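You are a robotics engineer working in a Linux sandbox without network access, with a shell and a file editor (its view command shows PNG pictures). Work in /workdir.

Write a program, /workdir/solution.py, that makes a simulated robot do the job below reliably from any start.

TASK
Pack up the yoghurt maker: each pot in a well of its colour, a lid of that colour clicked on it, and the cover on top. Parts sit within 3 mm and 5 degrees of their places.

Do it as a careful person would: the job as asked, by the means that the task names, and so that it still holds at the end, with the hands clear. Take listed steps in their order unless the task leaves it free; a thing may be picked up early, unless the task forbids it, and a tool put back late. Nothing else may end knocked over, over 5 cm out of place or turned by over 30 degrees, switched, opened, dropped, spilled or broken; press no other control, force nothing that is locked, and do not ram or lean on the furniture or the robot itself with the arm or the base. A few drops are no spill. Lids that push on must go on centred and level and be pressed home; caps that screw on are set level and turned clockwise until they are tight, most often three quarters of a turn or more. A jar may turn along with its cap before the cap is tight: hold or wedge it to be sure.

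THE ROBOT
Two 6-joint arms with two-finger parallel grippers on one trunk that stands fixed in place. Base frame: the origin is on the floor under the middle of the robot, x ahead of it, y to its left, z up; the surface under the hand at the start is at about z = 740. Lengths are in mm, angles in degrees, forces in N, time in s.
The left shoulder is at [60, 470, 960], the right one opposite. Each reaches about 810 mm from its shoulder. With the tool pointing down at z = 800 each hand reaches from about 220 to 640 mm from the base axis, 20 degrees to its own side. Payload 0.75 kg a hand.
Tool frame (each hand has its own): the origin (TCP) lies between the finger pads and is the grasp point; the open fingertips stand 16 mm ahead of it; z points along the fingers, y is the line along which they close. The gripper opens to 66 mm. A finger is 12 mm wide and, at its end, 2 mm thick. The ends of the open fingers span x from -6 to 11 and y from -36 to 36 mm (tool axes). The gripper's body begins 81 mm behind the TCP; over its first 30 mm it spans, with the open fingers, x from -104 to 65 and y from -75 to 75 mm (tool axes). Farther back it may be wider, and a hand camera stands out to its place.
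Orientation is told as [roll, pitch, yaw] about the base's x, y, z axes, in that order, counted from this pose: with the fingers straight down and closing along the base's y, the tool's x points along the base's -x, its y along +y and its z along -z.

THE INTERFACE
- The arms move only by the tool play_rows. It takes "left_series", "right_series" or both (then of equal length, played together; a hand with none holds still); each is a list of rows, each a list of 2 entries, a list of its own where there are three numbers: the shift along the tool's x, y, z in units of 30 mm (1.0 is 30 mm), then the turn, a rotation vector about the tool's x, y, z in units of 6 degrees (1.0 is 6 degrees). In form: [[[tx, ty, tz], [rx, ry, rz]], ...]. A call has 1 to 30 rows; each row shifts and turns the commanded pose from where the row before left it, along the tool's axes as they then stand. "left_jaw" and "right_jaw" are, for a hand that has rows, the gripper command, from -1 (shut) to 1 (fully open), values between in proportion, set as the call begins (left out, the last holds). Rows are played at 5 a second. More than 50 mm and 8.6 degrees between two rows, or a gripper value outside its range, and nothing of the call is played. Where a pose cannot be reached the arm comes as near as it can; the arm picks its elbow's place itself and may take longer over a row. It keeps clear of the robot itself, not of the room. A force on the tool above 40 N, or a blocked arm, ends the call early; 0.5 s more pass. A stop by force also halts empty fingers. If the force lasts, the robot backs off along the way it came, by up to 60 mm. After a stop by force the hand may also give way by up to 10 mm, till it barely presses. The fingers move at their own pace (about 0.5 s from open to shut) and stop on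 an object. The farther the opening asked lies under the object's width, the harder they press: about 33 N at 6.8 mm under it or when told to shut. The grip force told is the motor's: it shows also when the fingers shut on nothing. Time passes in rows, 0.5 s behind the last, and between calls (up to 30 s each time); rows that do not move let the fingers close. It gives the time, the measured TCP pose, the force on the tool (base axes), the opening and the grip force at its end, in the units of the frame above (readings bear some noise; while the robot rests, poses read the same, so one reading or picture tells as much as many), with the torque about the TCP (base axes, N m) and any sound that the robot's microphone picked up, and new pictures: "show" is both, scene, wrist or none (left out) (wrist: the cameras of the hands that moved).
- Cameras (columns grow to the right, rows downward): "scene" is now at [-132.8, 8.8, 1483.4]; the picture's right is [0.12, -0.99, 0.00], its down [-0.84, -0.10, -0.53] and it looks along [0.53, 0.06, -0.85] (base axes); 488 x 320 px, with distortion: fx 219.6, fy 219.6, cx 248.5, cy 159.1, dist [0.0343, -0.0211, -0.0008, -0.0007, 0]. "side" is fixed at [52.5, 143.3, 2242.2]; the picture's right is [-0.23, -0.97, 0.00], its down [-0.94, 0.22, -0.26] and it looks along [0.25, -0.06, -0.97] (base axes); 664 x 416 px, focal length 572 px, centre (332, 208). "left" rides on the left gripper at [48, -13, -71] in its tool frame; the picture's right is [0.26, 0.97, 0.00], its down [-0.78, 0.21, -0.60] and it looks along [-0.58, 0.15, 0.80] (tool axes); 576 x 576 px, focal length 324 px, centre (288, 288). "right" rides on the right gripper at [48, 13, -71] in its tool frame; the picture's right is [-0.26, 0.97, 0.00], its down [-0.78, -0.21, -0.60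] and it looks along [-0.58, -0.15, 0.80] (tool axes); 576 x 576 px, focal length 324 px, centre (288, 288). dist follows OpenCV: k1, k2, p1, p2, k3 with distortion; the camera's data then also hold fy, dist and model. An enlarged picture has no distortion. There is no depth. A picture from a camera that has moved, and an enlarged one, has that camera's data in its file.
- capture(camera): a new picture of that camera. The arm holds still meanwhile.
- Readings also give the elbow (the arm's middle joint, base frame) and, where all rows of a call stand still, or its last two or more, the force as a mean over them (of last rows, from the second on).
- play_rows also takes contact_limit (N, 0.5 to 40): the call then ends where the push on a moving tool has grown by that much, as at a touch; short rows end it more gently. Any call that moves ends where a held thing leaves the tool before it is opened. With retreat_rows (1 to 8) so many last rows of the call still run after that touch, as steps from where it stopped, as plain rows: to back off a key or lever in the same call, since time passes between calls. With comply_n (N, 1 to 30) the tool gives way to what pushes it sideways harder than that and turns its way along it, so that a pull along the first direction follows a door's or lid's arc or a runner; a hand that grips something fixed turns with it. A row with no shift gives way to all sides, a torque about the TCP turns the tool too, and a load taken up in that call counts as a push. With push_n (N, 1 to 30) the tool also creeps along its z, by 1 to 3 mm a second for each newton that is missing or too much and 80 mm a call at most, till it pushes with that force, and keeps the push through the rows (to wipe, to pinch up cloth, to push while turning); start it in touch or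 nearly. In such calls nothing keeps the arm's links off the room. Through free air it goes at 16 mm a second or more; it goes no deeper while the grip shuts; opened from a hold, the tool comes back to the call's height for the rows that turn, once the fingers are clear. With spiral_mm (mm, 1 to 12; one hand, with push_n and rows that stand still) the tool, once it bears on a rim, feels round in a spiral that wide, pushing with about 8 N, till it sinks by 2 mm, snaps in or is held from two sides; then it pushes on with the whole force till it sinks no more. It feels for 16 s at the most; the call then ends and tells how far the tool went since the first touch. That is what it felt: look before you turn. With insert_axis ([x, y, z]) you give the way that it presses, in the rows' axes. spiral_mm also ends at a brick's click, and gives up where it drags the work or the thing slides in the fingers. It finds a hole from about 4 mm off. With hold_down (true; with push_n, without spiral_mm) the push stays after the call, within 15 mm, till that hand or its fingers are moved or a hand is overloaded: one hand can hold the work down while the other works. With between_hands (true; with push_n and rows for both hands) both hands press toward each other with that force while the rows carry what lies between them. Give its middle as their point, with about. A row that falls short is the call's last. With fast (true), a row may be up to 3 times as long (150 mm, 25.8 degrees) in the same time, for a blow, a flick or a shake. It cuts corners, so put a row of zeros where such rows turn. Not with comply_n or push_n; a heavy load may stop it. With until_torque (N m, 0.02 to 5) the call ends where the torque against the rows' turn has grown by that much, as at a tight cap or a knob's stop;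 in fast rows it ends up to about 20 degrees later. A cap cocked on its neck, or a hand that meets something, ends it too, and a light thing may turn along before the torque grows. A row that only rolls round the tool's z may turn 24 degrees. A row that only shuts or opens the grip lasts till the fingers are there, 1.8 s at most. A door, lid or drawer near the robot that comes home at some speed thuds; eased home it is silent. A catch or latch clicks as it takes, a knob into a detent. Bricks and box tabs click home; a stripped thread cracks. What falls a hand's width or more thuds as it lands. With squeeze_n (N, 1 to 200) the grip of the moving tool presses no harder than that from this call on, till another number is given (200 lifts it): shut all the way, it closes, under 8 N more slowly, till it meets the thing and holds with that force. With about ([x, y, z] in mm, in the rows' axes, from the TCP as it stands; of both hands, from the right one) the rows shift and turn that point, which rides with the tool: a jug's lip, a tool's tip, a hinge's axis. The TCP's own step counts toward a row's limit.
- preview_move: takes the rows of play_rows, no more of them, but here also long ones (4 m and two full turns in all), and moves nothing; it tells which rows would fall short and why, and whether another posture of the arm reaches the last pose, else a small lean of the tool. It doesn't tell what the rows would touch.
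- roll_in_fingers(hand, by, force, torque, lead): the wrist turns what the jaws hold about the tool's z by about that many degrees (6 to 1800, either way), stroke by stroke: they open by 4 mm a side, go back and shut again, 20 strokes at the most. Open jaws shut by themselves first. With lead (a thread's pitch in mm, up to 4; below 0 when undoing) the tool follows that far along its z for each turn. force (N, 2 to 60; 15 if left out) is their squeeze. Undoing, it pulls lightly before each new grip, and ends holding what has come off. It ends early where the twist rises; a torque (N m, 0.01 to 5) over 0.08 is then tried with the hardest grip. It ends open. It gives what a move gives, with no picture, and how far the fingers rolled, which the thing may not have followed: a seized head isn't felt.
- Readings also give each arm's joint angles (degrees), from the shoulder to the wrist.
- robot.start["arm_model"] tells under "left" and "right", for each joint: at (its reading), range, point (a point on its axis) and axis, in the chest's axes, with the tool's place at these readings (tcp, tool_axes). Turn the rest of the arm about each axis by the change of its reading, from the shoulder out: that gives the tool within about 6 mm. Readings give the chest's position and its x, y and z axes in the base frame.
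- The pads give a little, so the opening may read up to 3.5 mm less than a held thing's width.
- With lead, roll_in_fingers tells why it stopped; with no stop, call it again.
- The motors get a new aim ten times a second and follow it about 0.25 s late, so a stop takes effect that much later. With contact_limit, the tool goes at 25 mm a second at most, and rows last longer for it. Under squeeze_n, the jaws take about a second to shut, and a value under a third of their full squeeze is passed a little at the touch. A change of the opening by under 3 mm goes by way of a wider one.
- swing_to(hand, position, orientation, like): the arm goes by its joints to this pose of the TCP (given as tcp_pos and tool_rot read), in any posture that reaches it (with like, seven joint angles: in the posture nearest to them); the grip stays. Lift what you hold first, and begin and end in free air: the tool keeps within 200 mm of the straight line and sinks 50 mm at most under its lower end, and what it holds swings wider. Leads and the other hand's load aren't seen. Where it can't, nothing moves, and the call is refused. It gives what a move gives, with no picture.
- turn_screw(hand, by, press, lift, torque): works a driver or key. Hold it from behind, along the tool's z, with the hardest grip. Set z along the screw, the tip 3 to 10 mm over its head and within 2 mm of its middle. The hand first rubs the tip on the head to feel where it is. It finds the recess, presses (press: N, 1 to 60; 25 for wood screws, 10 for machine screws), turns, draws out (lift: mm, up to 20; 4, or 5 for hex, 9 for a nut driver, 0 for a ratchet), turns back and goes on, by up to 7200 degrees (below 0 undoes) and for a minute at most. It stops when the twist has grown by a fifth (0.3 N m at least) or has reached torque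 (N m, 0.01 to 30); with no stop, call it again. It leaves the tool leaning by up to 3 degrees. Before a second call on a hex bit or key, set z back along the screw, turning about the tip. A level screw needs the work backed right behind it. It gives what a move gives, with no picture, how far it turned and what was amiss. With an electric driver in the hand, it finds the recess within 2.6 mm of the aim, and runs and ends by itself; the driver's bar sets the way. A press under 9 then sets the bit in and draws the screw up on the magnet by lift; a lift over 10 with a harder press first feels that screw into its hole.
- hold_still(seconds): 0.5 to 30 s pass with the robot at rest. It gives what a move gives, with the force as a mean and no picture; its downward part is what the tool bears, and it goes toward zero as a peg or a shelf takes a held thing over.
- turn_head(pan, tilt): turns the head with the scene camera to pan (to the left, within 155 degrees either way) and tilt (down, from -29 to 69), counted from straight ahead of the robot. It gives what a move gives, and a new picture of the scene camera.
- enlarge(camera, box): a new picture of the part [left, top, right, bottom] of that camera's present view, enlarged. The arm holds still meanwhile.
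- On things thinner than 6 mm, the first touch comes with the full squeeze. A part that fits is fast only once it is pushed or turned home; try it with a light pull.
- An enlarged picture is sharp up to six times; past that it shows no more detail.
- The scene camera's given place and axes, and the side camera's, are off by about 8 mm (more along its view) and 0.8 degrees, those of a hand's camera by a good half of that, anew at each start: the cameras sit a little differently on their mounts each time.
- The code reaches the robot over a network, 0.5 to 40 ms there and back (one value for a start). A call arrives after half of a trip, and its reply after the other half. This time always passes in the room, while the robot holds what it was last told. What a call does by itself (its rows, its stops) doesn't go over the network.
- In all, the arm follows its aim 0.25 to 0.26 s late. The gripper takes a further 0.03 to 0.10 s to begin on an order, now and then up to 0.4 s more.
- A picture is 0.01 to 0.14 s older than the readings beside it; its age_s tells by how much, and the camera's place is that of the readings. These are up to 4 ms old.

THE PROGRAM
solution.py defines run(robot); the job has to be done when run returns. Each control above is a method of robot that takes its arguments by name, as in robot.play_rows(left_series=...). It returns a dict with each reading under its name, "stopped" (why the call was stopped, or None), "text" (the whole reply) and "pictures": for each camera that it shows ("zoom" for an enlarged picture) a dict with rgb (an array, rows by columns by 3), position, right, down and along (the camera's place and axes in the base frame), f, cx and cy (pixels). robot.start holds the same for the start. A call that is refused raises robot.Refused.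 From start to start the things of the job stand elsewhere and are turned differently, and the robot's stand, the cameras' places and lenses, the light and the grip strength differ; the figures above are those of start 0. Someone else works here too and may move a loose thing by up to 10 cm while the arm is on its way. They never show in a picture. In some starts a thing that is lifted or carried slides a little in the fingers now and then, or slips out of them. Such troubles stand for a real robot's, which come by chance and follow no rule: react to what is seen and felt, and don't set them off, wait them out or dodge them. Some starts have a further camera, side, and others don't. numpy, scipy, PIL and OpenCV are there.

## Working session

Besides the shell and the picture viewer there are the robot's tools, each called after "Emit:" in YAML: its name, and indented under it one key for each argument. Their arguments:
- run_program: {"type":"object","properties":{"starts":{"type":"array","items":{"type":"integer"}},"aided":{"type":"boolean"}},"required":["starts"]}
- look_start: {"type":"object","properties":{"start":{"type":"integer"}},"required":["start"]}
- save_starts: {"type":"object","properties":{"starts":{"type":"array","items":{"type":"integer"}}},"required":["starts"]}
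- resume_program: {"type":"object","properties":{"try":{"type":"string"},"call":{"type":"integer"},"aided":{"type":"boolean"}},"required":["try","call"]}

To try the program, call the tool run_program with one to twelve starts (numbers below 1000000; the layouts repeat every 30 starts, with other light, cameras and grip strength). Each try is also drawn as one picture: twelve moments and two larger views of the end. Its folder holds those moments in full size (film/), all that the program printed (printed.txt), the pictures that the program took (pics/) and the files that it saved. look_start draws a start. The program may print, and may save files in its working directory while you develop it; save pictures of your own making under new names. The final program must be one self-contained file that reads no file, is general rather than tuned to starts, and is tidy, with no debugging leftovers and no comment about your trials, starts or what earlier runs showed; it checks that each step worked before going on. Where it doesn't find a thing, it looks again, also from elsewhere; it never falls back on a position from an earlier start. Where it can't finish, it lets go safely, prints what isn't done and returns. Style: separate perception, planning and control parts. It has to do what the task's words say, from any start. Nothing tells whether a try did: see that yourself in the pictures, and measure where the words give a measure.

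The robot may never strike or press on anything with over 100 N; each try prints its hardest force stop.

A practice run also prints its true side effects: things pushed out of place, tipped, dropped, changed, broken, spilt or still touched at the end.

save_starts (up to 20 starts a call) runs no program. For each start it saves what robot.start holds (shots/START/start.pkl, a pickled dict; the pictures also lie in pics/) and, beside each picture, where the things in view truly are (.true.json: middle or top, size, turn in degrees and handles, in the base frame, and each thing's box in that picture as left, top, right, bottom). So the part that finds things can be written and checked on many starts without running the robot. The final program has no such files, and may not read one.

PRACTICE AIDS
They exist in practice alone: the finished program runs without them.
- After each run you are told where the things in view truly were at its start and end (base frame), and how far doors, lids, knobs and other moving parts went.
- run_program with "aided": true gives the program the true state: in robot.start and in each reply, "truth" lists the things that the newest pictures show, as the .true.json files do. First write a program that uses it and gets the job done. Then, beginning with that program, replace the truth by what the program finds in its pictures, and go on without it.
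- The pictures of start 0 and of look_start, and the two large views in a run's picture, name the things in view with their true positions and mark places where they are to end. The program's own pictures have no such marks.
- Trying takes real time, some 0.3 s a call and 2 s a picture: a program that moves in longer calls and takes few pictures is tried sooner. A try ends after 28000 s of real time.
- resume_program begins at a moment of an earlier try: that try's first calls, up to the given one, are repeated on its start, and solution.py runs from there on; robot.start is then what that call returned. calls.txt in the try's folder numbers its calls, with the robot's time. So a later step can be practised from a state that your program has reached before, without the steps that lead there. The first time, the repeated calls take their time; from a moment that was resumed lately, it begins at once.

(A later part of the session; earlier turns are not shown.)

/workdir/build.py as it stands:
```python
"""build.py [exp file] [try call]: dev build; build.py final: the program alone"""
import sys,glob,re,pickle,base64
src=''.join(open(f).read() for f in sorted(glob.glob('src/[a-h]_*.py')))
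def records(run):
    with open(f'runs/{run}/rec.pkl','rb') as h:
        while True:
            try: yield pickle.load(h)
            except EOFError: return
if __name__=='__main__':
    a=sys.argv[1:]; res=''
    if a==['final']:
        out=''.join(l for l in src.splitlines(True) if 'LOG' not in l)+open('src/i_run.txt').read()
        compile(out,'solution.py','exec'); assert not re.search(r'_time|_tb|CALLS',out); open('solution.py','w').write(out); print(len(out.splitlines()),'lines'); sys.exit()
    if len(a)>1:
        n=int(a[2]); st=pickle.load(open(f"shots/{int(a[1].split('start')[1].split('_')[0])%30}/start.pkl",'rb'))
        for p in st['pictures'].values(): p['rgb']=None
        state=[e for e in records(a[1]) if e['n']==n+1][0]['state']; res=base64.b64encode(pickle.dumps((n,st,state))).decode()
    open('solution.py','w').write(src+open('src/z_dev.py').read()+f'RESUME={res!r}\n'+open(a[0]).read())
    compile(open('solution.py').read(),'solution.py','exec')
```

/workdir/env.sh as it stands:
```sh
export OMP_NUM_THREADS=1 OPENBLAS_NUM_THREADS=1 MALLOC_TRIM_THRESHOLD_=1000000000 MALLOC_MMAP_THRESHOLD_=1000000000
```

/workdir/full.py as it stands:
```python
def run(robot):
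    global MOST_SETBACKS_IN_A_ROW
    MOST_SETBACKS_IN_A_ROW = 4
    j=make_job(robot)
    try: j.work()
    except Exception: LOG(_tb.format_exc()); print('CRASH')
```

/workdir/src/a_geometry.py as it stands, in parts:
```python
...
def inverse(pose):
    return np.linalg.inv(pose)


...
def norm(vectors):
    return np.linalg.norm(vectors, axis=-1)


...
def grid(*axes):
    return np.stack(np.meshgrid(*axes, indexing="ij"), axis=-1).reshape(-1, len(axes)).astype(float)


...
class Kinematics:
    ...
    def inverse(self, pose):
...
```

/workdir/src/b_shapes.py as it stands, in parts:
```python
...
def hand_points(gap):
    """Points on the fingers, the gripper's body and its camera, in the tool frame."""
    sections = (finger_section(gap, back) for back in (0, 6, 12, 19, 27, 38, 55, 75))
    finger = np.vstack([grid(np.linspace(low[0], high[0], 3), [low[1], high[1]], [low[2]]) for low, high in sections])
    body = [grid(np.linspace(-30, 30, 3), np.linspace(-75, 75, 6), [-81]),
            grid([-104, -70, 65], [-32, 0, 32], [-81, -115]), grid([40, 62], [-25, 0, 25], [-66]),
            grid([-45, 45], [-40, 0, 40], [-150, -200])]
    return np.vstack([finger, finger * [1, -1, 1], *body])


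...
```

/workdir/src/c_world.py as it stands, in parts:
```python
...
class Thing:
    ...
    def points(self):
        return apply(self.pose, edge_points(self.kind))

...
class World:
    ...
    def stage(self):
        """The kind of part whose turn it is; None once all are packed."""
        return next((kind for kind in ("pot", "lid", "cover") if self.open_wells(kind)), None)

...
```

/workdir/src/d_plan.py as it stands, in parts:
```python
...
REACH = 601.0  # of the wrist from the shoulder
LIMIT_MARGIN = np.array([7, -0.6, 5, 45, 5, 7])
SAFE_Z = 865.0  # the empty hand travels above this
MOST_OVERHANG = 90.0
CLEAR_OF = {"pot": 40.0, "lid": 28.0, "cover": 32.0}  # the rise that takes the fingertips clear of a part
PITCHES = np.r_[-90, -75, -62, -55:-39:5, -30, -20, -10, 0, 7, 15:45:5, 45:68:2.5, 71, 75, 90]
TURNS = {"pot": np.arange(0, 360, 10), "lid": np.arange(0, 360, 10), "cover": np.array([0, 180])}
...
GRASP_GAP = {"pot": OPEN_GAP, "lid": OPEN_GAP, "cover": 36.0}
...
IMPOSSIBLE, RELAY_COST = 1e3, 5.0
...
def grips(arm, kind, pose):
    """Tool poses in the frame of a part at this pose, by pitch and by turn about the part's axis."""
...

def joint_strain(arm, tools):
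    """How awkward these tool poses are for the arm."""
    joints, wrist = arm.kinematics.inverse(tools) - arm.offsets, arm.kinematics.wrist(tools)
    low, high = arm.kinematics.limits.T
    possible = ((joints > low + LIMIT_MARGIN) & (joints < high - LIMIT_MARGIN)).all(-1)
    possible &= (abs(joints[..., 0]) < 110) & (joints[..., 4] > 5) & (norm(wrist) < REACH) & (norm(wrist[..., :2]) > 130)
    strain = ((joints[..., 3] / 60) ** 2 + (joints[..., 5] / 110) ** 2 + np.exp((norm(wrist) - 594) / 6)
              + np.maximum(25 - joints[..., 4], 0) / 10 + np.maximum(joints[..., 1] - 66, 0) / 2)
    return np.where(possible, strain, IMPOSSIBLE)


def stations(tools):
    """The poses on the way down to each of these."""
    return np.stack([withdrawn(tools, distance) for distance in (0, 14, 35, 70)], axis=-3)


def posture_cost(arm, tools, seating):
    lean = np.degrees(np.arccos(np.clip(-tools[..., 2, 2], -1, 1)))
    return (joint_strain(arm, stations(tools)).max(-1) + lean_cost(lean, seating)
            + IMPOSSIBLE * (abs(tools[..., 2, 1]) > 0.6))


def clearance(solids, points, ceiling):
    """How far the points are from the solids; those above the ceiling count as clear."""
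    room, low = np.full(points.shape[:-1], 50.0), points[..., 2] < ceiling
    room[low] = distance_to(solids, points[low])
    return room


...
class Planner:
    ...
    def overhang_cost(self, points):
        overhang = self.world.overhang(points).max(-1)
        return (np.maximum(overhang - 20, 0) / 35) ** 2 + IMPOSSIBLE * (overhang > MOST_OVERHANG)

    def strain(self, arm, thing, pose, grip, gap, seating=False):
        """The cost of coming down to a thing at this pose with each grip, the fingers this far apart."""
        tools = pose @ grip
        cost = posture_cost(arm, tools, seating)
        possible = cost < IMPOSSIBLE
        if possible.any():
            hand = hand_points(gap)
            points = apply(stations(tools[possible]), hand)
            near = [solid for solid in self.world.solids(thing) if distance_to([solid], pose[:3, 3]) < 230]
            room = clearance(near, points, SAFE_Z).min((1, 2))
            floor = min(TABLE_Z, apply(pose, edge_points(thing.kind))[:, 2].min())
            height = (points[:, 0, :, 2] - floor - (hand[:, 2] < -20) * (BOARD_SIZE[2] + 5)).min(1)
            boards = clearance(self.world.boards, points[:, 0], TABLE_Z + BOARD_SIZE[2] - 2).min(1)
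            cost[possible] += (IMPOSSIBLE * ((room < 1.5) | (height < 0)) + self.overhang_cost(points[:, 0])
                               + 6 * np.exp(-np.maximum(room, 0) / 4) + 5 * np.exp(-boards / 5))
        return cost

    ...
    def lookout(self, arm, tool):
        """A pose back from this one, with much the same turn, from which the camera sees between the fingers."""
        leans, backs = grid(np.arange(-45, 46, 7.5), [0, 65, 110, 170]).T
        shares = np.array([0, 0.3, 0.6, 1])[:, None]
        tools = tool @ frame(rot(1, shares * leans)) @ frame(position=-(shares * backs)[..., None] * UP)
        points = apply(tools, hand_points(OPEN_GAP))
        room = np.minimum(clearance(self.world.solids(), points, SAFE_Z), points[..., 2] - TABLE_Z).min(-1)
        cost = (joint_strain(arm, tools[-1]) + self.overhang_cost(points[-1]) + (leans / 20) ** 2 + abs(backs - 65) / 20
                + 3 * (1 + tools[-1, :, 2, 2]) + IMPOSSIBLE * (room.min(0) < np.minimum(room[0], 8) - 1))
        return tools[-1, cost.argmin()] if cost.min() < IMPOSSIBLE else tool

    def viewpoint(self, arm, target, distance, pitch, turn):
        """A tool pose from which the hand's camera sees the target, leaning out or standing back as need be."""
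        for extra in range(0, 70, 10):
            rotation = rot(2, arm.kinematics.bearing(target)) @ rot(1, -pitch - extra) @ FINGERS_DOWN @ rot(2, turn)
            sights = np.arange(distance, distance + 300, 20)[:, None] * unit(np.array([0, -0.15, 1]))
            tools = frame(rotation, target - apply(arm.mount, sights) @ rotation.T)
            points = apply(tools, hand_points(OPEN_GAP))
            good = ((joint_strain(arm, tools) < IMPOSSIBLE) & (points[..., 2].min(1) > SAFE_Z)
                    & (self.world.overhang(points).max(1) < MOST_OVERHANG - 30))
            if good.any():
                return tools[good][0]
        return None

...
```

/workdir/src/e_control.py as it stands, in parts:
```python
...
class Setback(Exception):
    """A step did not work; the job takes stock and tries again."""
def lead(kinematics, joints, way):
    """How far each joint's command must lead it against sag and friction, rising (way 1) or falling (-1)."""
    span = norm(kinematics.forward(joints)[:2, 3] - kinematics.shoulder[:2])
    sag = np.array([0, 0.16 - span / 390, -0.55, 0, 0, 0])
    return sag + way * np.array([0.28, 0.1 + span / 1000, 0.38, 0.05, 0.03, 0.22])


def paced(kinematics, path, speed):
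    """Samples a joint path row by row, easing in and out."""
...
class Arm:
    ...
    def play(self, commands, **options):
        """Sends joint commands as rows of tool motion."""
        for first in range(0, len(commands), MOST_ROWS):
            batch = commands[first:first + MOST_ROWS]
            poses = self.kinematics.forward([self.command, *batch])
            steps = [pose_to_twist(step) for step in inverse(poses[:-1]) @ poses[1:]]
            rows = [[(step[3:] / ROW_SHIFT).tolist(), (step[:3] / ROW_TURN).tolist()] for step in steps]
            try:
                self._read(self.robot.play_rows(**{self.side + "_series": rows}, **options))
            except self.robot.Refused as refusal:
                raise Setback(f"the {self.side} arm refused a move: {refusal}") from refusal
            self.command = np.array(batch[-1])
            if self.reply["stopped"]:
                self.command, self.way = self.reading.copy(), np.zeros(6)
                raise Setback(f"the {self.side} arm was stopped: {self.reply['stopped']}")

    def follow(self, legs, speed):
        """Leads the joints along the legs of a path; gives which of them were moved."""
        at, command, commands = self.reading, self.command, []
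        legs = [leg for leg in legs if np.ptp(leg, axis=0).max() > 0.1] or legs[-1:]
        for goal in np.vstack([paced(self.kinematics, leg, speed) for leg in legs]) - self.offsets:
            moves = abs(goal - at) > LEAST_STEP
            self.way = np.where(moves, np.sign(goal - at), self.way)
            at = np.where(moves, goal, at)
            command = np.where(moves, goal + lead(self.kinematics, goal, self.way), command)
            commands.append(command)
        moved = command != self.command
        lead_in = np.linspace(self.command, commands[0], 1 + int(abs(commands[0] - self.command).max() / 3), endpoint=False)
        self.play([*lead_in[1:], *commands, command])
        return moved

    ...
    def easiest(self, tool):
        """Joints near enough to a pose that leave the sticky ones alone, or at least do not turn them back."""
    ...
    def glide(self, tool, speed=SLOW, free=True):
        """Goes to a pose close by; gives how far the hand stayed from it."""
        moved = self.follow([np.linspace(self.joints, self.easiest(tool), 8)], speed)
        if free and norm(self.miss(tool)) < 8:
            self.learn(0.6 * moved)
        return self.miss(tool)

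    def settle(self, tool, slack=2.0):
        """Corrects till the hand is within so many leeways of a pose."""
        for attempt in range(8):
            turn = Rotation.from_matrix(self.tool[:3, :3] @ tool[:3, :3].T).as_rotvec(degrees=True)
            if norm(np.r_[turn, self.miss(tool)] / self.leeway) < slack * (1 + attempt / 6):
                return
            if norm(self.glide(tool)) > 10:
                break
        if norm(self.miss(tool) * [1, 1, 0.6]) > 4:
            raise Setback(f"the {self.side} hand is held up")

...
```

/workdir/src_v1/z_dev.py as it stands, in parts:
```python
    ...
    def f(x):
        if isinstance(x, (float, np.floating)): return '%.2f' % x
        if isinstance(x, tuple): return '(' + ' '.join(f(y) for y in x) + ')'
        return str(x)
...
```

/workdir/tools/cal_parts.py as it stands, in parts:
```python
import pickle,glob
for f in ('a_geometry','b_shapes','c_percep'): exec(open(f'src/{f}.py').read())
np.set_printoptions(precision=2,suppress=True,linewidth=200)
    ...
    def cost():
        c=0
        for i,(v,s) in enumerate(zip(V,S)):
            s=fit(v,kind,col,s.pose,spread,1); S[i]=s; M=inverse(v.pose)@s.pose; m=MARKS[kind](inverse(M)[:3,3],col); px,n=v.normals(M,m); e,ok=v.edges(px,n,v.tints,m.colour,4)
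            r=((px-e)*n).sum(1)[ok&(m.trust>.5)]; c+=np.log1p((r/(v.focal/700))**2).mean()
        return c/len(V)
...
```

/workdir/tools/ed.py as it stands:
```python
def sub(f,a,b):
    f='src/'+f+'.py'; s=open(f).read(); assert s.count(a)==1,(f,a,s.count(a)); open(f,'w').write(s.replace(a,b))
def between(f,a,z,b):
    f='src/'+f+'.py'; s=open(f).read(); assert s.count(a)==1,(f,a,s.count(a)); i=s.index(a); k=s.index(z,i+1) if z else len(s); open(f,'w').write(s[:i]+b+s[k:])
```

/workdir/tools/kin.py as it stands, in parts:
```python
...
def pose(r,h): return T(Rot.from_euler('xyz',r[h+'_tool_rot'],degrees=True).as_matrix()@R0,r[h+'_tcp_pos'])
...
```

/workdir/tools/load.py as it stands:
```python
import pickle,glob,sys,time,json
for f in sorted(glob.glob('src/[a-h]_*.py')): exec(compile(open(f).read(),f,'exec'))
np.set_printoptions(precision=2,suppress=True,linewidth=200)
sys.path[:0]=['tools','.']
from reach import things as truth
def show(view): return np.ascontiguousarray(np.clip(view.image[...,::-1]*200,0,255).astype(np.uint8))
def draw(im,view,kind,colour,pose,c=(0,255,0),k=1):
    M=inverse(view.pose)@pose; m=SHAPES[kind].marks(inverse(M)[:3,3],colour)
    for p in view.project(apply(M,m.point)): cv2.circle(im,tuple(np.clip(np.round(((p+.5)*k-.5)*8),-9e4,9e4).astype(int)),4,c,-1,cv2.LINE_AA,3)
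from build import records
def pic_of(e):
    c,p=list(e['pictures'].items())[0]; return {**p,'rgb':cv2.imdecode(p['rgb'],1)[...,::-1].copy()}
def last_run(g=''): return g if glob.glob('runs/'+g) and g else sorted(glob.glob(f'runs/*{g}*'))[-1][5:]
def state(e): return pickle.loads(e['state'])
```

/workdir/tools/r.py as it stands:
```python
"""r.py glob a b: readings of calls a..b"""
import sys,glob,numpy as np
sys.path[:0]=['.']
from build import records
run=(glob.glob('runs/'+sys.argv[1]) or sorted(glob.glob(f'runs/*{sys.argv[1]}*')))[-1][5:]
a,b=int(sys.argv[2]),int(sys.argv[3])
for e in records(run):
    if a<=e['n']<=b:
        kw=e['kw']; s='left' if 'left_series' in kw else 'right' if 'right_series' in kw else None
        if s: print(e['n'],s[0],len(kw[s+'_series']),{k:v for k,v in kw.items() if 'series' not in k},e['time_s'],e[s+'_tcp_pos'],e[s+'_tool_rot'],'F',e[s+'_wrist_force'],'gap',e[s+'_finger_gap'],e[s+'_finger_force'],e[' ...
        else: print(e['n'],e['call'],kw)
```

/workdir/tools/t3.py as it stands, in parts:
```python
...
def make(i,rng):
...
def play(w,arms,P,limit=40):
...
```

```bash
cd /workdir && . ./env.sh && cat > /tmp/e.py <<'E'
import sys; sys.path[:0]=['tools']
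from ed import *
between('d_plan','def joint_strain(arm, tools):','def stations(','''def joint_strain(arm, tools):
    """How awkward each series of close tool poses is for the arm."""
    joints, wrist = arm.kinematics.inverse(tools) - arm.offsets, arm.kinematics.wrist(tools)
    low, high = arm.kinematics.limits.T
    possible = ((joints > low + LIMIT_MARGIN) & (joints < high - LIMIT_MARGIN)).all(-1)
    possible &= (abs(joints[..., 0]) < 110) & (joints[..., 4] > 5) & (norm(wrist) < REACH) & (norm(wrist[..., :2]) > 150)
    strain = ((joints[..., 3] / 60) ** 2 + (joints[..., 5] / 110) ** 2 + np.exp((norm(wrist) - 594) / 6)
              + np.maximum(25 - joints[..., 4], 0) / 10 + np.maximum(joints[..., [1, 2]] - [66, 150], 0).sum(-1) / 2)
    smooth = np.ptp(joints[..., [3, 5]], axis=-2).max(-1) < 50
    return np.where(possible.all(-1) & smooth, strain.max(-1), IMPOSSIBLE)


''')
sub('d_plan','joint_strain(arm, stations(tools)).max(-1) +','joint_strain(arm, stations(tools)) +')
sub('d_plan','cost = (joint_strain(arm, tools[-1]) + self.overhang_cost(points[-1]) + (leans / 20) ** 2 + abs(backs - 65) / 20\n                + 3 * (1 + tools[-1, :, 2, 2]) + IMPOSSIBLE * (room.min(0) < np.minimum(room[0], 8) - 1))',
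 'cost = (joint_strain(arm, np.swapaxes(tools, 0, 1)) + self.overhang_cost(points[-1])\n                + (leans / 20) ** 2 + abs(backs - 65) / 20 + 3 * (1 + tools[-1, :, 2, 2])\n                + IMPOSSIBLE * (room.min(0) < np.minimum(room[0], 8) - 1))')
sub('d_plan','(joint_strain(arm, tools) < IMPOSSIBLE) & (points','(joint_strain(arm, tools[:, None]) < IMPOSSIBLE) & (points')
sub('d_plan','room = clearance(near, points, SAFE_Z).min((1, 2))','room = (clearance(near, points, SAFE_Z) - BODY_MARGIN * (hand[:, 2] < -40)).min((1, 2))')
sub('d_plan','MOST_OVERHANG = 90.0\n','MOST_OVERHANG = 90.0\nBODY_MARGIN = 10.0  # the shape of the gripper\'s body is known less well than that of its fingers\n')
sub('e_control','''                raise Setback(f"the {self.side} arm was stopped: {self.reply['stopped']}")
''','''                raise Setback(f"the {self.side} arm was stopped: {self.reply['stopped']}")
            if "out of reach" in self.reply["text"]:
                self.command = self.reading + lead(self.kinematics, self.reading, self.way)
                raise Setback(f"the {self.side} arm fell short of a pose")
''')
sub('e_control','if norm(self.glide(tool)) > 10:','if norm(self.glide(tool)) > (5 if attempt else 10):')
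sub('e_control','''        moved = self.follow([np.linspace(self.joints, self.easiest(tool), 8)], speed)
''','''        goal = self.easiest(tool)
        if abs(goal - self.joints).max() > 75:
            raise Setback(f"the {self.side} wrist would have to swing round")
        moved = self.follow([np.linspace(self.joints, goal, 8)], speed)
''')
E
python /tmp/e.py; cat tools/t3.py; time python tools/t3.py 2>&1 | cut -c1-220 | tail -40
```

```text
"""t3.py [starts]: runs the planner on the true layouts, checking the ways"""
exec(open('tools/load.py').read())
KIND={'yoghurt pot':'pot','pot lid':'lid','clear cover':'cover'}
class A:
    load=None; grip=None; gap=66.
def make(i,rng):
    s=pickle.load(open(f'shots/{i}/start.pkl','rb')); T=truth(i); b=[x for x in T if 'base' in x['name']][0]
    w=World(); w.base=Thing('base',None,frame(rot(2,b['yaw']),[*b['centre'][:2],740]),1); arms=[]
    for h in('left','right'):
        a=A(); a.side=h; a.kinematics=Kinematics(s,h); a.offsets=rng.normal(size=6)*JOINT_SPREAD; a.tool=parked(a.kinematics); arms.append(a)
    for t in T:
        if t['name'] in KIND: k=KIND[t['name']]; w.things.append(Thing(k,BLUE if k=='cover' else sum(x.kind==k for x in w.things)%3,frame(rot(2,t['yaw']),np.array(t['centre'])-t['size'][2]/2*UP),1))
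        if 'board' in t['name']: w.boards.append((frame(rot(2,t['yaw']),[*t['centre'][:2],740]),Box.standing(np.array(t['size']))))
    w.mark_out_table(); return w,arms,Planner(w,arms)
def audit(w,a,legs,what,notes,skip=None):
    path=np.vstack([paced(a.kinematics,l,10) for l in legs]); tools=a.kinematics.forward(path)
    low,high=a.kinematics.limits.T; q=path-a.offsets
    if (q<low).any() or (q>high).any(): notes.append(f'{what}:LIMIT{np.where(((q<low)|(q>high)).any(0))[0]}')
    pts=hand_points(a.gap)
    if a.load: pts=np.vstack([pts,apply(inverse(a.grip),edge_points(a.load.kind))])
    P=apply(tools,pts); d=distance_to(w.solids(a.load or skip),P).min(1)
    if d.min()<min(d[0],d[-1],4)-1: notes.append(f'{what}:HIT{d.min():.0f}')
    if P[...,2].min()<739: notes.append(f'{what}:TABLE')
    o=w.overhang(P[tools[:,2,3]<1060]).max(initial=0)
    if o>MOST_OVERHANG+5: notes.append(f'{what}:OVER{o:.0f}')
    gaps=[norm(a.kinematics.forward(x[-1])[:3,3]-a.kinematics.forward(y[0])[:3,3]) for x,y in zip(legs,legs[1:])]
    if max(gaps)>2 or abs(np.diff(path,axis=0)).max()>15: notes.append(f'{what}:JUMP{max(gaps):.0f}')
    rows=sum(len(paced(a.kinematics,l,CARRYING if a.load else FAST)) for l in legs)
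    a.tool=tools[-1]
    return rows,(P[:,len(hand_points(a.gap)):,2].min(1).max()-740 if a.load else 0)
def play(w,arms,P,limit=40):
    out=[]; notes=[]; slow=0
    while w.stage() and len(out)<limit:
        t0=time.process_time(); m=P.next_move(); slow=max(slow,time.process_time()-t0)
        if m.cost>=IMPOSSIBLE: out.append('FAIL'); break
        a,t=m.arm,m.thing
        for o in arms:
            if o is not a: audit(w,o,flight(o,parked(o.kinematics)),'park',notes)
        tool=t.pose@m.grip; above=withdrawn(tool,CLEAR_OF[t.kind]); lo=P.lookout(a,above)
        if lo is above: notes.append('nolookout')
        a.gap=66.; audit(w,a,flight(a,lo),'fly',notes)
        a.tool,a.load,a.grip,a.gap=tool,t,m.grip,WIDTH[t.kind]; t.held=True
        goal=P.setting_down(a,w.seat(t.kind,m.well) if m.spot is None else m.spot)
        if goal is None: out.append('NOGOAL'); break
        h={'pot':60,'lid':40,'cover':70}[t.kind] if m.spot is None else 22
        rows,top=audit(w,a,P.carriage(a,shifted(goal@m.grip,h*UP)),'carry'+t.kind,notes)
        t.pose,t.held,t.packed=goal,False,m.spot is None; a.load=None; a.gap=66.; a.tool=P.lookout(a,withdrawn(goal@m.grip,CLEAR_OF[t.kind]))
        out.append(f"{a.side[0].upper() if m.spot is None else a.side[0]}{np.degrees(np.arctan2(-m.grip[2,0],-m.grip[2,2])):.0f}:{m.cost:.0f}^{top:.0f}/{rows}")
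    return out,notes,slow
if __name__=='__main__' and sys.argv[0].endswith('t3.py'):
    for i in map(int,sys.argv[1:]) if sys.argv[1:] else range(30):
        out,notes,slow=play(*make(i,np.random.default_rng(i)))
        print(i,len(out),' '.join(out),notes,'%.1fs'%slow,flush=True)
Still running in the background as job /tmp/bash_jobs.1000/7f73618ee2ff (pid 4334).
```

```bash
cd /workdir && cat /tmp/bash_jobs.1000/7f73618ee2ff/stdout | awk '{printf "%s %s ", $1,$2; for(i=3;i<=NF;i++){ if($i ~ /FAIL|NOGOAL/) printf "%s ",$i; else if (split($i,a,/[:^]/)>2 && a[2]>11) printf "%s ",$i}; print ""}' | tr '\n' '|'; echo; grep -o "\[.*" /tmp/bash_jobs.1000/7f73618ee2ff/stdout | grep -v "^\[\]" | head -20
```

```text
"""t3.py [starts]: |exec(open('tools/load.py').read())  |KIND={'yoghurt pot':'pot','pot |class A: |load=None; grip=None; |def make(i,rng): |s=pickle.load(open(f'shots/{i}/start.pkl','rb')); T=truth(i); |w=World(); w.base=Thing('base',None,frame(rot(2,b['yaw']),[*b['centre'][:2],740]),1); |for h |a=A(); a.side=h; |for t |if t['name'] |if 'board' |w.mark_out_table(); return |def audit(w,a,legs,what,notes,skip=None): |path=np.vstack([paced(a.kinematics,l,10) for |low,high=a.kinematics.limits.T; q=path-a.offsets |if (q<low).any() |pts=hand_points(a.gap)  |if a.load: |P=apply(tools,pts); d=distance_to(w.solids(a.load |if d.min()<min(d[0],d[-1],4)-1: notes.append(f'{what}:HIT{d.min():.0f}') |if P[...,2].min()<739: |o=w.overhang(P[tools[:,2,3]<1060]).max(initial=0)  |if o>MOST_OVERHANG+5: notes.append(f'{what}:OVER{o:.0f}') |gaps=[norm(a.kinematics.forward(x[-1])[:3,3]-a.kinematics.forward(y[0])[:3,3]) for |if max(gaps)>2 notes.append(f'{what}:JUMP{max(gaps):.0f}') |rows=sum(len(paced(a.kinematics,l,CARRYING if |a.tool=tools[-1]  |return rows,(P[:,len(hand_points(a.gap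)):,2].min(1).max()-740 |def play(w,arms,P,limit=40): |out=[]; notes=[]; |while w.stage() |t0=time.process_time(); m=P.next_move(); |if m.cost>=IMPOSSIBLE: out.append('FAIL'); |a,t=m.arm,m.thing  |for o |if o |tool=t.pose@m.grip; above=withdrawn(tool,CLEAR_OF[t.kind]); |if lo |a.gap=66.; audit(w,a,flight(a,lo),'fly',notes) |a.tool,a.load,a.grip,a.gap=tool,t,m.grip,WIDTH[t.kind]; t.held=True |goal=P.setting_down(a,w.seat(t.kind,m.well) if |if goal out.append('NOGOAL'); |h={'pot':60,'lid':40,'cover':70}[t.kind] if |rows,top=audit(w,a,P.carriage(a,shifted(goal@m.grip,h*UP)),'carry'+t.kind,notes)  |t.pose,t.held,t.packed=goal,False,m.spot is |out.append(f"{a.side[0].upper() if |return out,notes,slow |if __name__=='__main__' |for i |out,notes,slow=play(*make(i,np.random.default_rng(i)))  |print(i,len(out),' '.join(out),notes,'%.1fs'%slow,flush=True) |0 16 |1 14 |2 18 |3 18 r55:12^30/19 |4 15 |5 15 |6 17 |7 17 |8 18 |9 17 |10 14 |11 15 |12 15 |13 16 |14 16 FAIL |15 18 |16 17 |17 17 |18 8 FAIL |19 15 |20 17 r53:12^30/22 |21 20 |22 18 |23 15 |24 19 |25 14 r30:12^30/18 |26 16 |27 15 |28 16 |29 17 |
[starts]: runs the planner on the true layouts, checking the ways"""
[x for x in T if 'base' in x['name']][0]
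['yaw']),[*b['centre'][:2],740]),1); arms=[]
['name'] in KIND: k=KIND[t['name']]; w.things.append(Thing(k,BLUE if k=='cover' else sum(x.kind==k for x in w.things)%3,frame(rot(2,t['yaw']),np.array(t['centre'])-t['size'][2]/2*UP),1))
['name']: w.boards.append((frame(rot(2,t['yaw']),[*t['centre'][:2],740]),Box.standing(np.array(t['size']))))
[paced(a.kinematics,l,10) for l in legs]); tools=a.kinematics.forward(path)
[0]}')
[pts,apply(inverse(a.grip),edge_points(a.load.kind))])
[0],d[-1],4)-1: notes.append(f'{what}:HIT{d.min():.0f}')
[...,2].min()<739: notes.append(f'{what}:TABLE')
[tools[:,2,3]<1060]).max(initial=0)
[norm(a.kinematics.forward(x[-1])[:3,3]-a.kinematics.forward(y[0])[:3,3]) for x,y in zip(legs,legs[1:])]
[-1]
[:,len(hand_points(a.gap)):,2].min(1).max()-740 if a.load else 0)
[t.kind]); lo=P.lookout(a,above)
[t.kind]; t.held=True
[t.kind] if m.spot is None else 22
[t.kind]))
[0].upper() if m.spot is None else a.side[0]}{np.degrees(np.arctan2(-m.grip[2,0],-m.grip[2,2])):.0f}:{m.cost:.0f}^{top:.0f}/{rows}")
[0].endswith('t3.py'):
```

```bash
cd /workdir && . ./env.sh && cat > /tmp/a.py <<'E'
exec(open('tools/t3.py').read().split("if __name__")[0])
for i in (14,18):
    w,arms,P=make(i,np.random.default_rng(i)); out,notes,slow=play(w,arms,P); print(i,out)
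    for t in w.things:
        if not t.packed and t.kind==w.stage():
            print(t,t.pose[:3,3])
            for BODY_MARGIN in (0,4,7,10):
                print(BODY_MARGIN,[round(min(P.strain(a,t,t.pose,g,GRASP_GAP[t.kind]).min() for g in grips(a,t.kind,t.pose)),1) for a in arms])
    BODY_MARGIN=10
E
python /tmp/a.py
```

```text
14 ['L30:3^81/12', 'r-0:8^30/11', 'L30:3^82/17', 'L7:1^81/12', 'r7:6^24/21', 'L-0:0^82/18', 'R30:4^115/28', 'r15:8^30/12', 'L25:3^82/20', 'L20:3^122/17', 'L7:2^122/21', 'L7:3^122/26', 'R25:6^122/26', 'r20:9^24/32', 'L15:2^122/13', 'FAIL']
blue lid [628. 152. 740.]
0 [np.float64(2.2), np.float64(1000.0)]
4 [np.float64(4.1), np.float64(1000.0)]
7 [np.float64(1000.0), np.float64(1000.0)]
10 [np.float64(1000.0), np.float64(1000.0)]
18 ['L7:1^81/16', 'r25:7^38/19', 'L7:1^82/17', 'L25:3^82/22', 'r40:7^30/15', 'L7:1^82/16', 'L40:8^82/29', 'FAIL']
blue pot [665.  155.  739.5]
0 [np.float64(1.3), np.float64(1000.0)]
4 [np.float64(2.2), np.float64(1000.0)]
7 [np.float64(3.8), np.float64(1000.0)]
10 [np.float64(1000.0), np.float64(1000.0)]
```

```bash
cd /workdir && . ./env.sh && cat > /tmp/e.py <<'E'
import sys; sys.path[:0]=['tools']
from ed import *
sub('d_plan','room = (clearance(near, points, SAFE_Z) - BODY_MARGIN * (hand[:, 2] < -40)).min((1, 2))','room = clearance(near, points, SAFE_Z).min(1)\n            leeway = (room - BODY_MARGIN * (hand[:, 2] < -40)).min(1)')
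sub('d_plan','''            cost[possible] += (IMPOSSIBLE * ((room < 1.5) | (height < 0)) + self.overhang_cost(points[:, 0])
                               + 6 * np.exp(-np.maximum(room, 0) / 4) + 5 * np.exp(-boards / 5))''','''            cost[possible] += (IMPOSSIBLE * ((room.min(1) < 1.5) | (height < 0)) + self.overhang_cost(points[:, 0])
                               + 6 * np.exp(-np.maximum(leeway, -6) / 4) + 5 * np.exp(-boards / 5))''')
sub('d_plan','BODY_MARGIN = 10.0','BODY_MARGIN = 8.0')
E
python /tmp/e.py; python tools/t3.py 14 18 | cut -c1-330; python build.py sc1.py
```

```text
14 17 L30:3^81/12 r-0:8^30/11 L30:3^82/17 L7:1^81/12 r7:6^24/21 L-0:0^82/18 R30:3^115/28 r15:8^30/12 L25:3^82/20 L20:3^122/17 L7:2^122/21 L7:3^122/26 L20:11^122/13 R25:6^122/26 r20:9^24/32 L15:2^122/13 L7:1^120/31 ['fly:OVER121'] 5.4s
18 16 L7:1^81/16 r25:7^38/19 L7:1^82/17 L25:3^82/22 L30:8^82/18 r40:7^30/15 L7:1^81/20 L40:7^82/29 L7:2^122/19 L-0:2^122/22 L-0:2^122/15 L15:22^122/17 r-20:8^30/26 L-0:2^122/19 L15:3^122/26 L-0:0^121/23 ['fly:OVER195', 'park:OVER131', 'fly:OVER160', 'park:OVER154', 'fly:OVER203', 'park:OVER140'] 19.0s
```

Emit:
run_program:
  starts: [11]

```text
start 11: the program ran to its end; ended at 378 s after 135 calls; force stops 0; side effects: none; picture: runs/024_start11/film.png
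truly, at the start (base frame, mm): yoghurt maker base middle [457.0, 228.0, 767.0], turned -89.0 degrees; yoghurt pot middle [398.0, -280.0, 774.0], turned 120.0 degrees; yoghurt pot middle [658.0, -93.0, 774.0], turned -103.0 degrees; yoghurt pot middle [620.0, 114.0, 774.0], turned -139.0 degrees; yoghurt pot middle [380.0, 49.0, 782.0], turned 96.0 degrees; yoghurt pot middle [302.0, 160.0, 774.0], turned -6.0 degrees; yoghurt pot middle [525.0, 49.0, 782.0], turned 177.0 degrees; clear cover middle [516.0, 606.0, 789.0], turned 91.0 degrees; pot lid middle [370.0, 806.0, 748.0], turned -25.0 degrees; pot lid middle [416.0, -31.0, 756.0], turned -161.0 degrees; pot lid middle [431.0, 404.0, 756.0], turned 87.0 degrees; pot lid middle [501.0, -39.0, 756.0], turned -19.0 degrees; pot lid middle [331.0, -161.0, 756.0], turned 176.0 degrees; pot lid middle [352.0, 418.0, 756.0], turned -88.0 degrees; parts board middle [449.0, -60.0, 744.0], turned -90.0 degrees; parts board middle [453.0, 514.0, 744.0], turned -88.0 degrees
truly, at the end (base frame, mm): yoghurt maker base middle [457.0, 228.0, 767.0], turned -89.0 degrees; yoghurt pot middle [398.0, -280.0, 774.0], turned 120.0 degrees; yoghurt pot middle [658.0, -93.0, 774.0], turned -103.0 degrees; yoghurt pot middle [620.0, 114.0, 774.0], turned -139.0 degrees; yoghurt pot middle [380.0, 49.0, 782.0], turned 96.0 degrees; yoghurt pot middle [359.0, 560.0, 775.0], turned 47.0 degrees; yoghurt pot middle [525.0, 49.0, 782.0], turned 177.0 degrees; clear cover middle [516.0, 606.0, 789.0], turned 91.0 degrees; pot lid middle [370.0, 806.0, 748.0], turned -25.0 degrees; pot lid middle [416.0, -31.0, 756.0], turned -161.0 degrees; pot lid middle [432.0, 404.0, 756.0], turned 87.0 degrees; pot lid middle [501.0, -39.0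, 756.0], turned -19.0 degrees; pot lid middle [331.0, -161.0, 756.0], turned 176.0 degrees; pot lid middle [365.0, 460.0, 777.0], turned 45.0 degrees; parts board middle [453.0, 514.0, 744.0], turned -88.0 degrees
Setback: the left arm fell short of a pose.
Setback: the left hand is held up.
```

```bash
cd /workdir && . ./env.sh && ./L 024_start11 | tail -38; python tools/r.py 024_start11 94 100;  python tools/r.py 024_start11 114 122; cat > /tmp/a.py <<'E'
import sys
sys.path[:0]=['.']
from build import records
for e in records(sys.argv[1]):
    for l in e['text'].split('\n'):
        if 'reach' in l: print(e['n'],l[:200],e['left_joint angles'])
E
python /tmp/a.py 024_start11
```

```text
 53   in hand [ 0.18 -0.43  0.    0.27  0.51  0.24] (0.94 0.70) 52.60
 53   look 0.3s 1
 56   settled 2 [-0.4  -0.01 -1.1 ]
 64   look 0.6s 5 red pot [ 0.8  0.6 -0.3] tilt 90 blue pot [-27.2  35.   -0.5] tilt 8
 64 STAGED [358.8  559.19 774.31] 89.85
 66   look 0.3s 3 red pot [ 0.2  1.  -1.6] tilt 90
 68   look 0.5s 4 red pot [ 0.1 -0.2  2.1] tilt 90 blue pot [ 27.6 -40.5  -3.7]
 70   look 0.2s 2 red pot [-0.1  2.3 -3.3] tilt 91
 72   look 0.4s 3 red pot [ 0.9 -1.5  1.1] tilt 90
 74   look 0.3s 3 red pot [-1.4 -0.9  2.2] tilt 89
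 74 STAGE yellow lid 7.07 [354.87 465.13 776.5 ]
 76   look 0.3s 2 yellow lid [ 0.1 -0.5  0.7]
 79   look 0.2s 2 yellow lid [-0.4 -0.  -0.1]
 82   gap 56.00 [-0.92 -0.22 -0.35] [348.32 415.19 748.59] 0.00
 85   in hand [-0.07 -0.62  0.    0.42  0.2  -0.5 ] (0.75 1.00) 55.60
 85   look 0.0s 0
 86   settled 0 [ 0.49 -0.42  0.46]
 94   look 0.2s 1 yellow lid [-0.5 -0.  -0.8] tilt 90
 94 STAGED [361.07 458.98 776.01] 89.53
 94 STAGE yellow lid 16.88 [350.  410.  762.5]
 95 SETBACK the left arm fell short of a pose
100   look 0.3s 3 yellow lid [ 0.9 -0.5  0.5] tilt 89
102   look 0.6s 7 yellow lid [-0.1 -0.2 -1.8] tilt 91
104   look 0.3s 5 yellow lid [0.1 0.5 1.3] tilt 89
106   look 0.2s 3 yellow lid [-0.2 -0.5 -0.2] tilt 91
108   look 0.3s 3 yellow lid [0.4 0.1 1.6] tilt 89
111   look 0.4s 6 yellow lid [ 2.3  3.  -1.9] tilt 90 red pot [ 5.5 11.9  7.4] tilt 82
111 STAGE blue lid 25.05 [415.13 404.87 776.5 ]
114   look 0.4s 2 blue lid [-1.6  0.2  2.4]
117   look 0.2s 2 blue lid [-0.3 -0.2  0.2]
120 SETBACK the left hand is held up
123 STAGE blue lid 1000.00 False
125   look 0.5s 3 blue lid [ 2.   0.4 -0.3]
127   look 0.7s 7 blue lid [-0.2  0.2 -0.4] tilt 5
129   look 0.3s 4 blue lid [ 0.2 -0.4  0.5]
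131   look 0.6s 3 blue lid [-0.  -0.3  0.1]
133   look 0.4s 3 blue lid [-0.   0.2  0.6]
135   look 0.5s 3 blue lid [ 0.1 -0.6 -0.5]
94 l 1 {'show': 'wrist'} 227.0 [402.9, 425.8, 859.0] [-5.6, -41.8, 138.3] F [0.3, 0.7, -4.6] gap 65.6 0.1  
95 l 30 {} 256.5 [264.2, 390.5, 894.5] [43.3, -51.9, -118.9] F [3.0, 1.4, -1.2] gap 65.6 0.1  
96 l 4 {'left_jaw': 1.0} 257.8 [264.2, 390.4, 894.3] [43.2, -52.0, -118.7] F [2.8, 1.4, -1.8] gap 65.6 0.0  
97 r 4 {'right_jaw': 1.0} 259.1 [367.9, -467.0, 1183.8] [2.0, -28.8, -1.0] F [0.6, 0.3, 0.3] gap 66.1 0.0  
98 l 30 {} 265.6 [272.7, 404.7, 914.4] [14.3, 29.7, 63.3] F [-5.4, 0.7, -1.4] gap 65.6 0.0  
99 l 11 {} 268.4 [353.4, 442.9, 932.7] [2.4, 20.0, 0.9] F [-6.1, 0.9, -1.8] gap 65.6 0.1  
100 l 1 {'show': 'wrist'} 269.1 [353.5, 442.8, 932.9] [2.4, 20.0, 0.9] F [-6.3, -0.3, -2.2] gap 65.6 0.0  
114 l 1 {'show': 'wrist'} 332.5 [421.5, 435.0, 845.3] [0.2, 20.8, 110.7] F [-1.0, -0.7, 0.5] gap 65.6 0.1  
115 l 4 {'left_jaw': 1.0} 334.4 [421.4, 435.0, 845.2] [0.2, 20.8, 110.7] F [-1.3, -1.1, 1.0] gap 65.6 0.0  
116 l 6 {} 336.1 [423.7, 409.6, 790.1] [0.9, 28.9, 110.2] F [2.0, -0.5, 2.5] gap 65.6 0.0  
117 l 1 {'show': 'wrist'} 336.8 [423.5, 409.6, 790.0] [1.0, 28.9, 110.2] F [1.6, -0.6, 3.0] gap 65.6 0.1  
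118 l 5 {} 338.7 [427.3, 410.1, 769.4] [-0.5, 29.2, 109.6] F [-5.8, -1.8, 23.8] gap 65.6 0.1  
119 l 4 {} 340.0 [427.9, 409.9, 769.5] [-0.5, 29.3, 109.6] F [-3.9, -2.0, 23.7] gap 66.0 0.1  
120 l 4 {} 341.4 [428.2, 409.4, 769.9] [-0.5, 29.5, 109.5] F [-2.4, -1.8, 23.6] gap 66.1 0.0  
121 l 4 {'left_jaw': 1.0} 342.7 [428.4, 409.4, 769.9] [-0.6, 29.5, 109.4] F [-2.3, -1.3, 22.7] gap 66.1 0.1  
122 l 7 {} 344.6 [427.5, 408.6, 814.0] [-0.6, 29.4, 109.4] F [4.6, 0.0, -4.2] gap 66.0 0.1  
95 left hand out of reach, approached as far as the arm can: row 27 (row 27: joint 6 at its end (1 is at the shoulder); short by 8.0 mm and 3.0 degrees) [-32.0, -1.7, 0.0, 159.4, 69.8, 69.3, 175.1]
```

```bash
cd /workdir && . ./env.sh && cat > /tmp/e.py <<'E'
import sys; sys.path[:0]=['tools']
from ed import *
sub('e_control','''        legs = [leg for leg in legs if np.ptp(leg, axis=0).max() > 0.1] or legs[-1:]
''','''        legs = [np.clip(np.unwrap(leg, period=360, axis=0), *self.kinematics.limits.T + self.offsets + [[-1], [0]]) for leg in legs]
        legs = [leg for leg in legs if np.ptp(leg, axis=0).max() > 0.1] or legs[-1:]
''')
E
python - <<'E'
exec(open('tools/load.py').read())
import inspect
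print(open('src/d_plan.py').read().split('def legs_by')[1].split('def flight')[0])
E
python - <<'E'
import cv2
a=cv2.imread('/workdir/runs/024_start11/film/10_'+[f for f in __import__('os').listdir('/workdir/runs/024_start11/film') if f.startswith('10_')][0][3:]); print(a.shape)
E
ls runs/024_start11/film; grep -n "^118\|^119\| 118\b" runs/024_start11/calls.txt | head -3
```

```text
(kinematics, start, across, end):
    """The joint paths up from a pose, along a series of poses, and down to a pose."""
    across = within_reach(kinematics, across)
    up, down = (frame(pose[:3, :3], np.linspace(pose[:3, 3], top[:3, 3], 10))
                for pose, top in ((start, across[0]), (end, across[-1])))
    return [kinematics.inverse(leg) for leg in (up, across, down[::-1])]



(400, 640, 3)
00_0s.png
01_17s.png
02_32s.png
03_47s.png
04_64s.png
05_115s.png
06_137s.png
07_162s.png
08_212s.png
09_256s.png
10_326s.png
11_378s.png
118:118 338.7 s play_rows
119:119 340.0 s play_rows
```

```bash
cd /workdir && . ./env.sh && cat > /tmp/e.py <<'E'
import sys; sys.path[:0]=['tools']
from ed import *
sub('d_plan','''    return [kinematics.inverse(leg) for leg in (up, across, down[::-1])]
''','''    joints = np.unwrap(kinematics.inverse(np.vstack([up, across, down[::-1]])), period=360, axis=0)
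    return np.split(joints, [len(up), -len(down)])
''')
sub('e_control','''        for goal in np.vstack([paced(self.kinematics, leg, speed) for leg in legs]) - self.offsets:
''','''        goals = np.vstack([paced(self.kinematics, leg, speed) for leg in legs]) - self.offsets
        for goal in np.clip(goals, *self.kinematics.limits.T):
''')
sub('b_shapes','''    body = [grid(np.linspace(-30, 30, 3), np.linspace(-75, 75, 6), [-81]),
            grid([-104, -70, 65], [-32, 0, 32], [-81, -115]),''','''    body = [grid([-30, 0, 30], np.linspace(-75, 75, 7), [-81]), grid([-104, -80, -55], [-40, -20, 0, 20, 40], [-81]),
            grid([-104, 65], [-32, 0, 32], [-81, -115]),''')
sub('d_plan','LIMIT_MARGIN = np.array([7, -0.6, 5, 45, 5, 7])','LIMIT_MARGIN = np.array([7, -0.6, 5, 45, 5, 15])')
E
python /tmp/e.py; python build.py full.py
```

```text
(no output)
```

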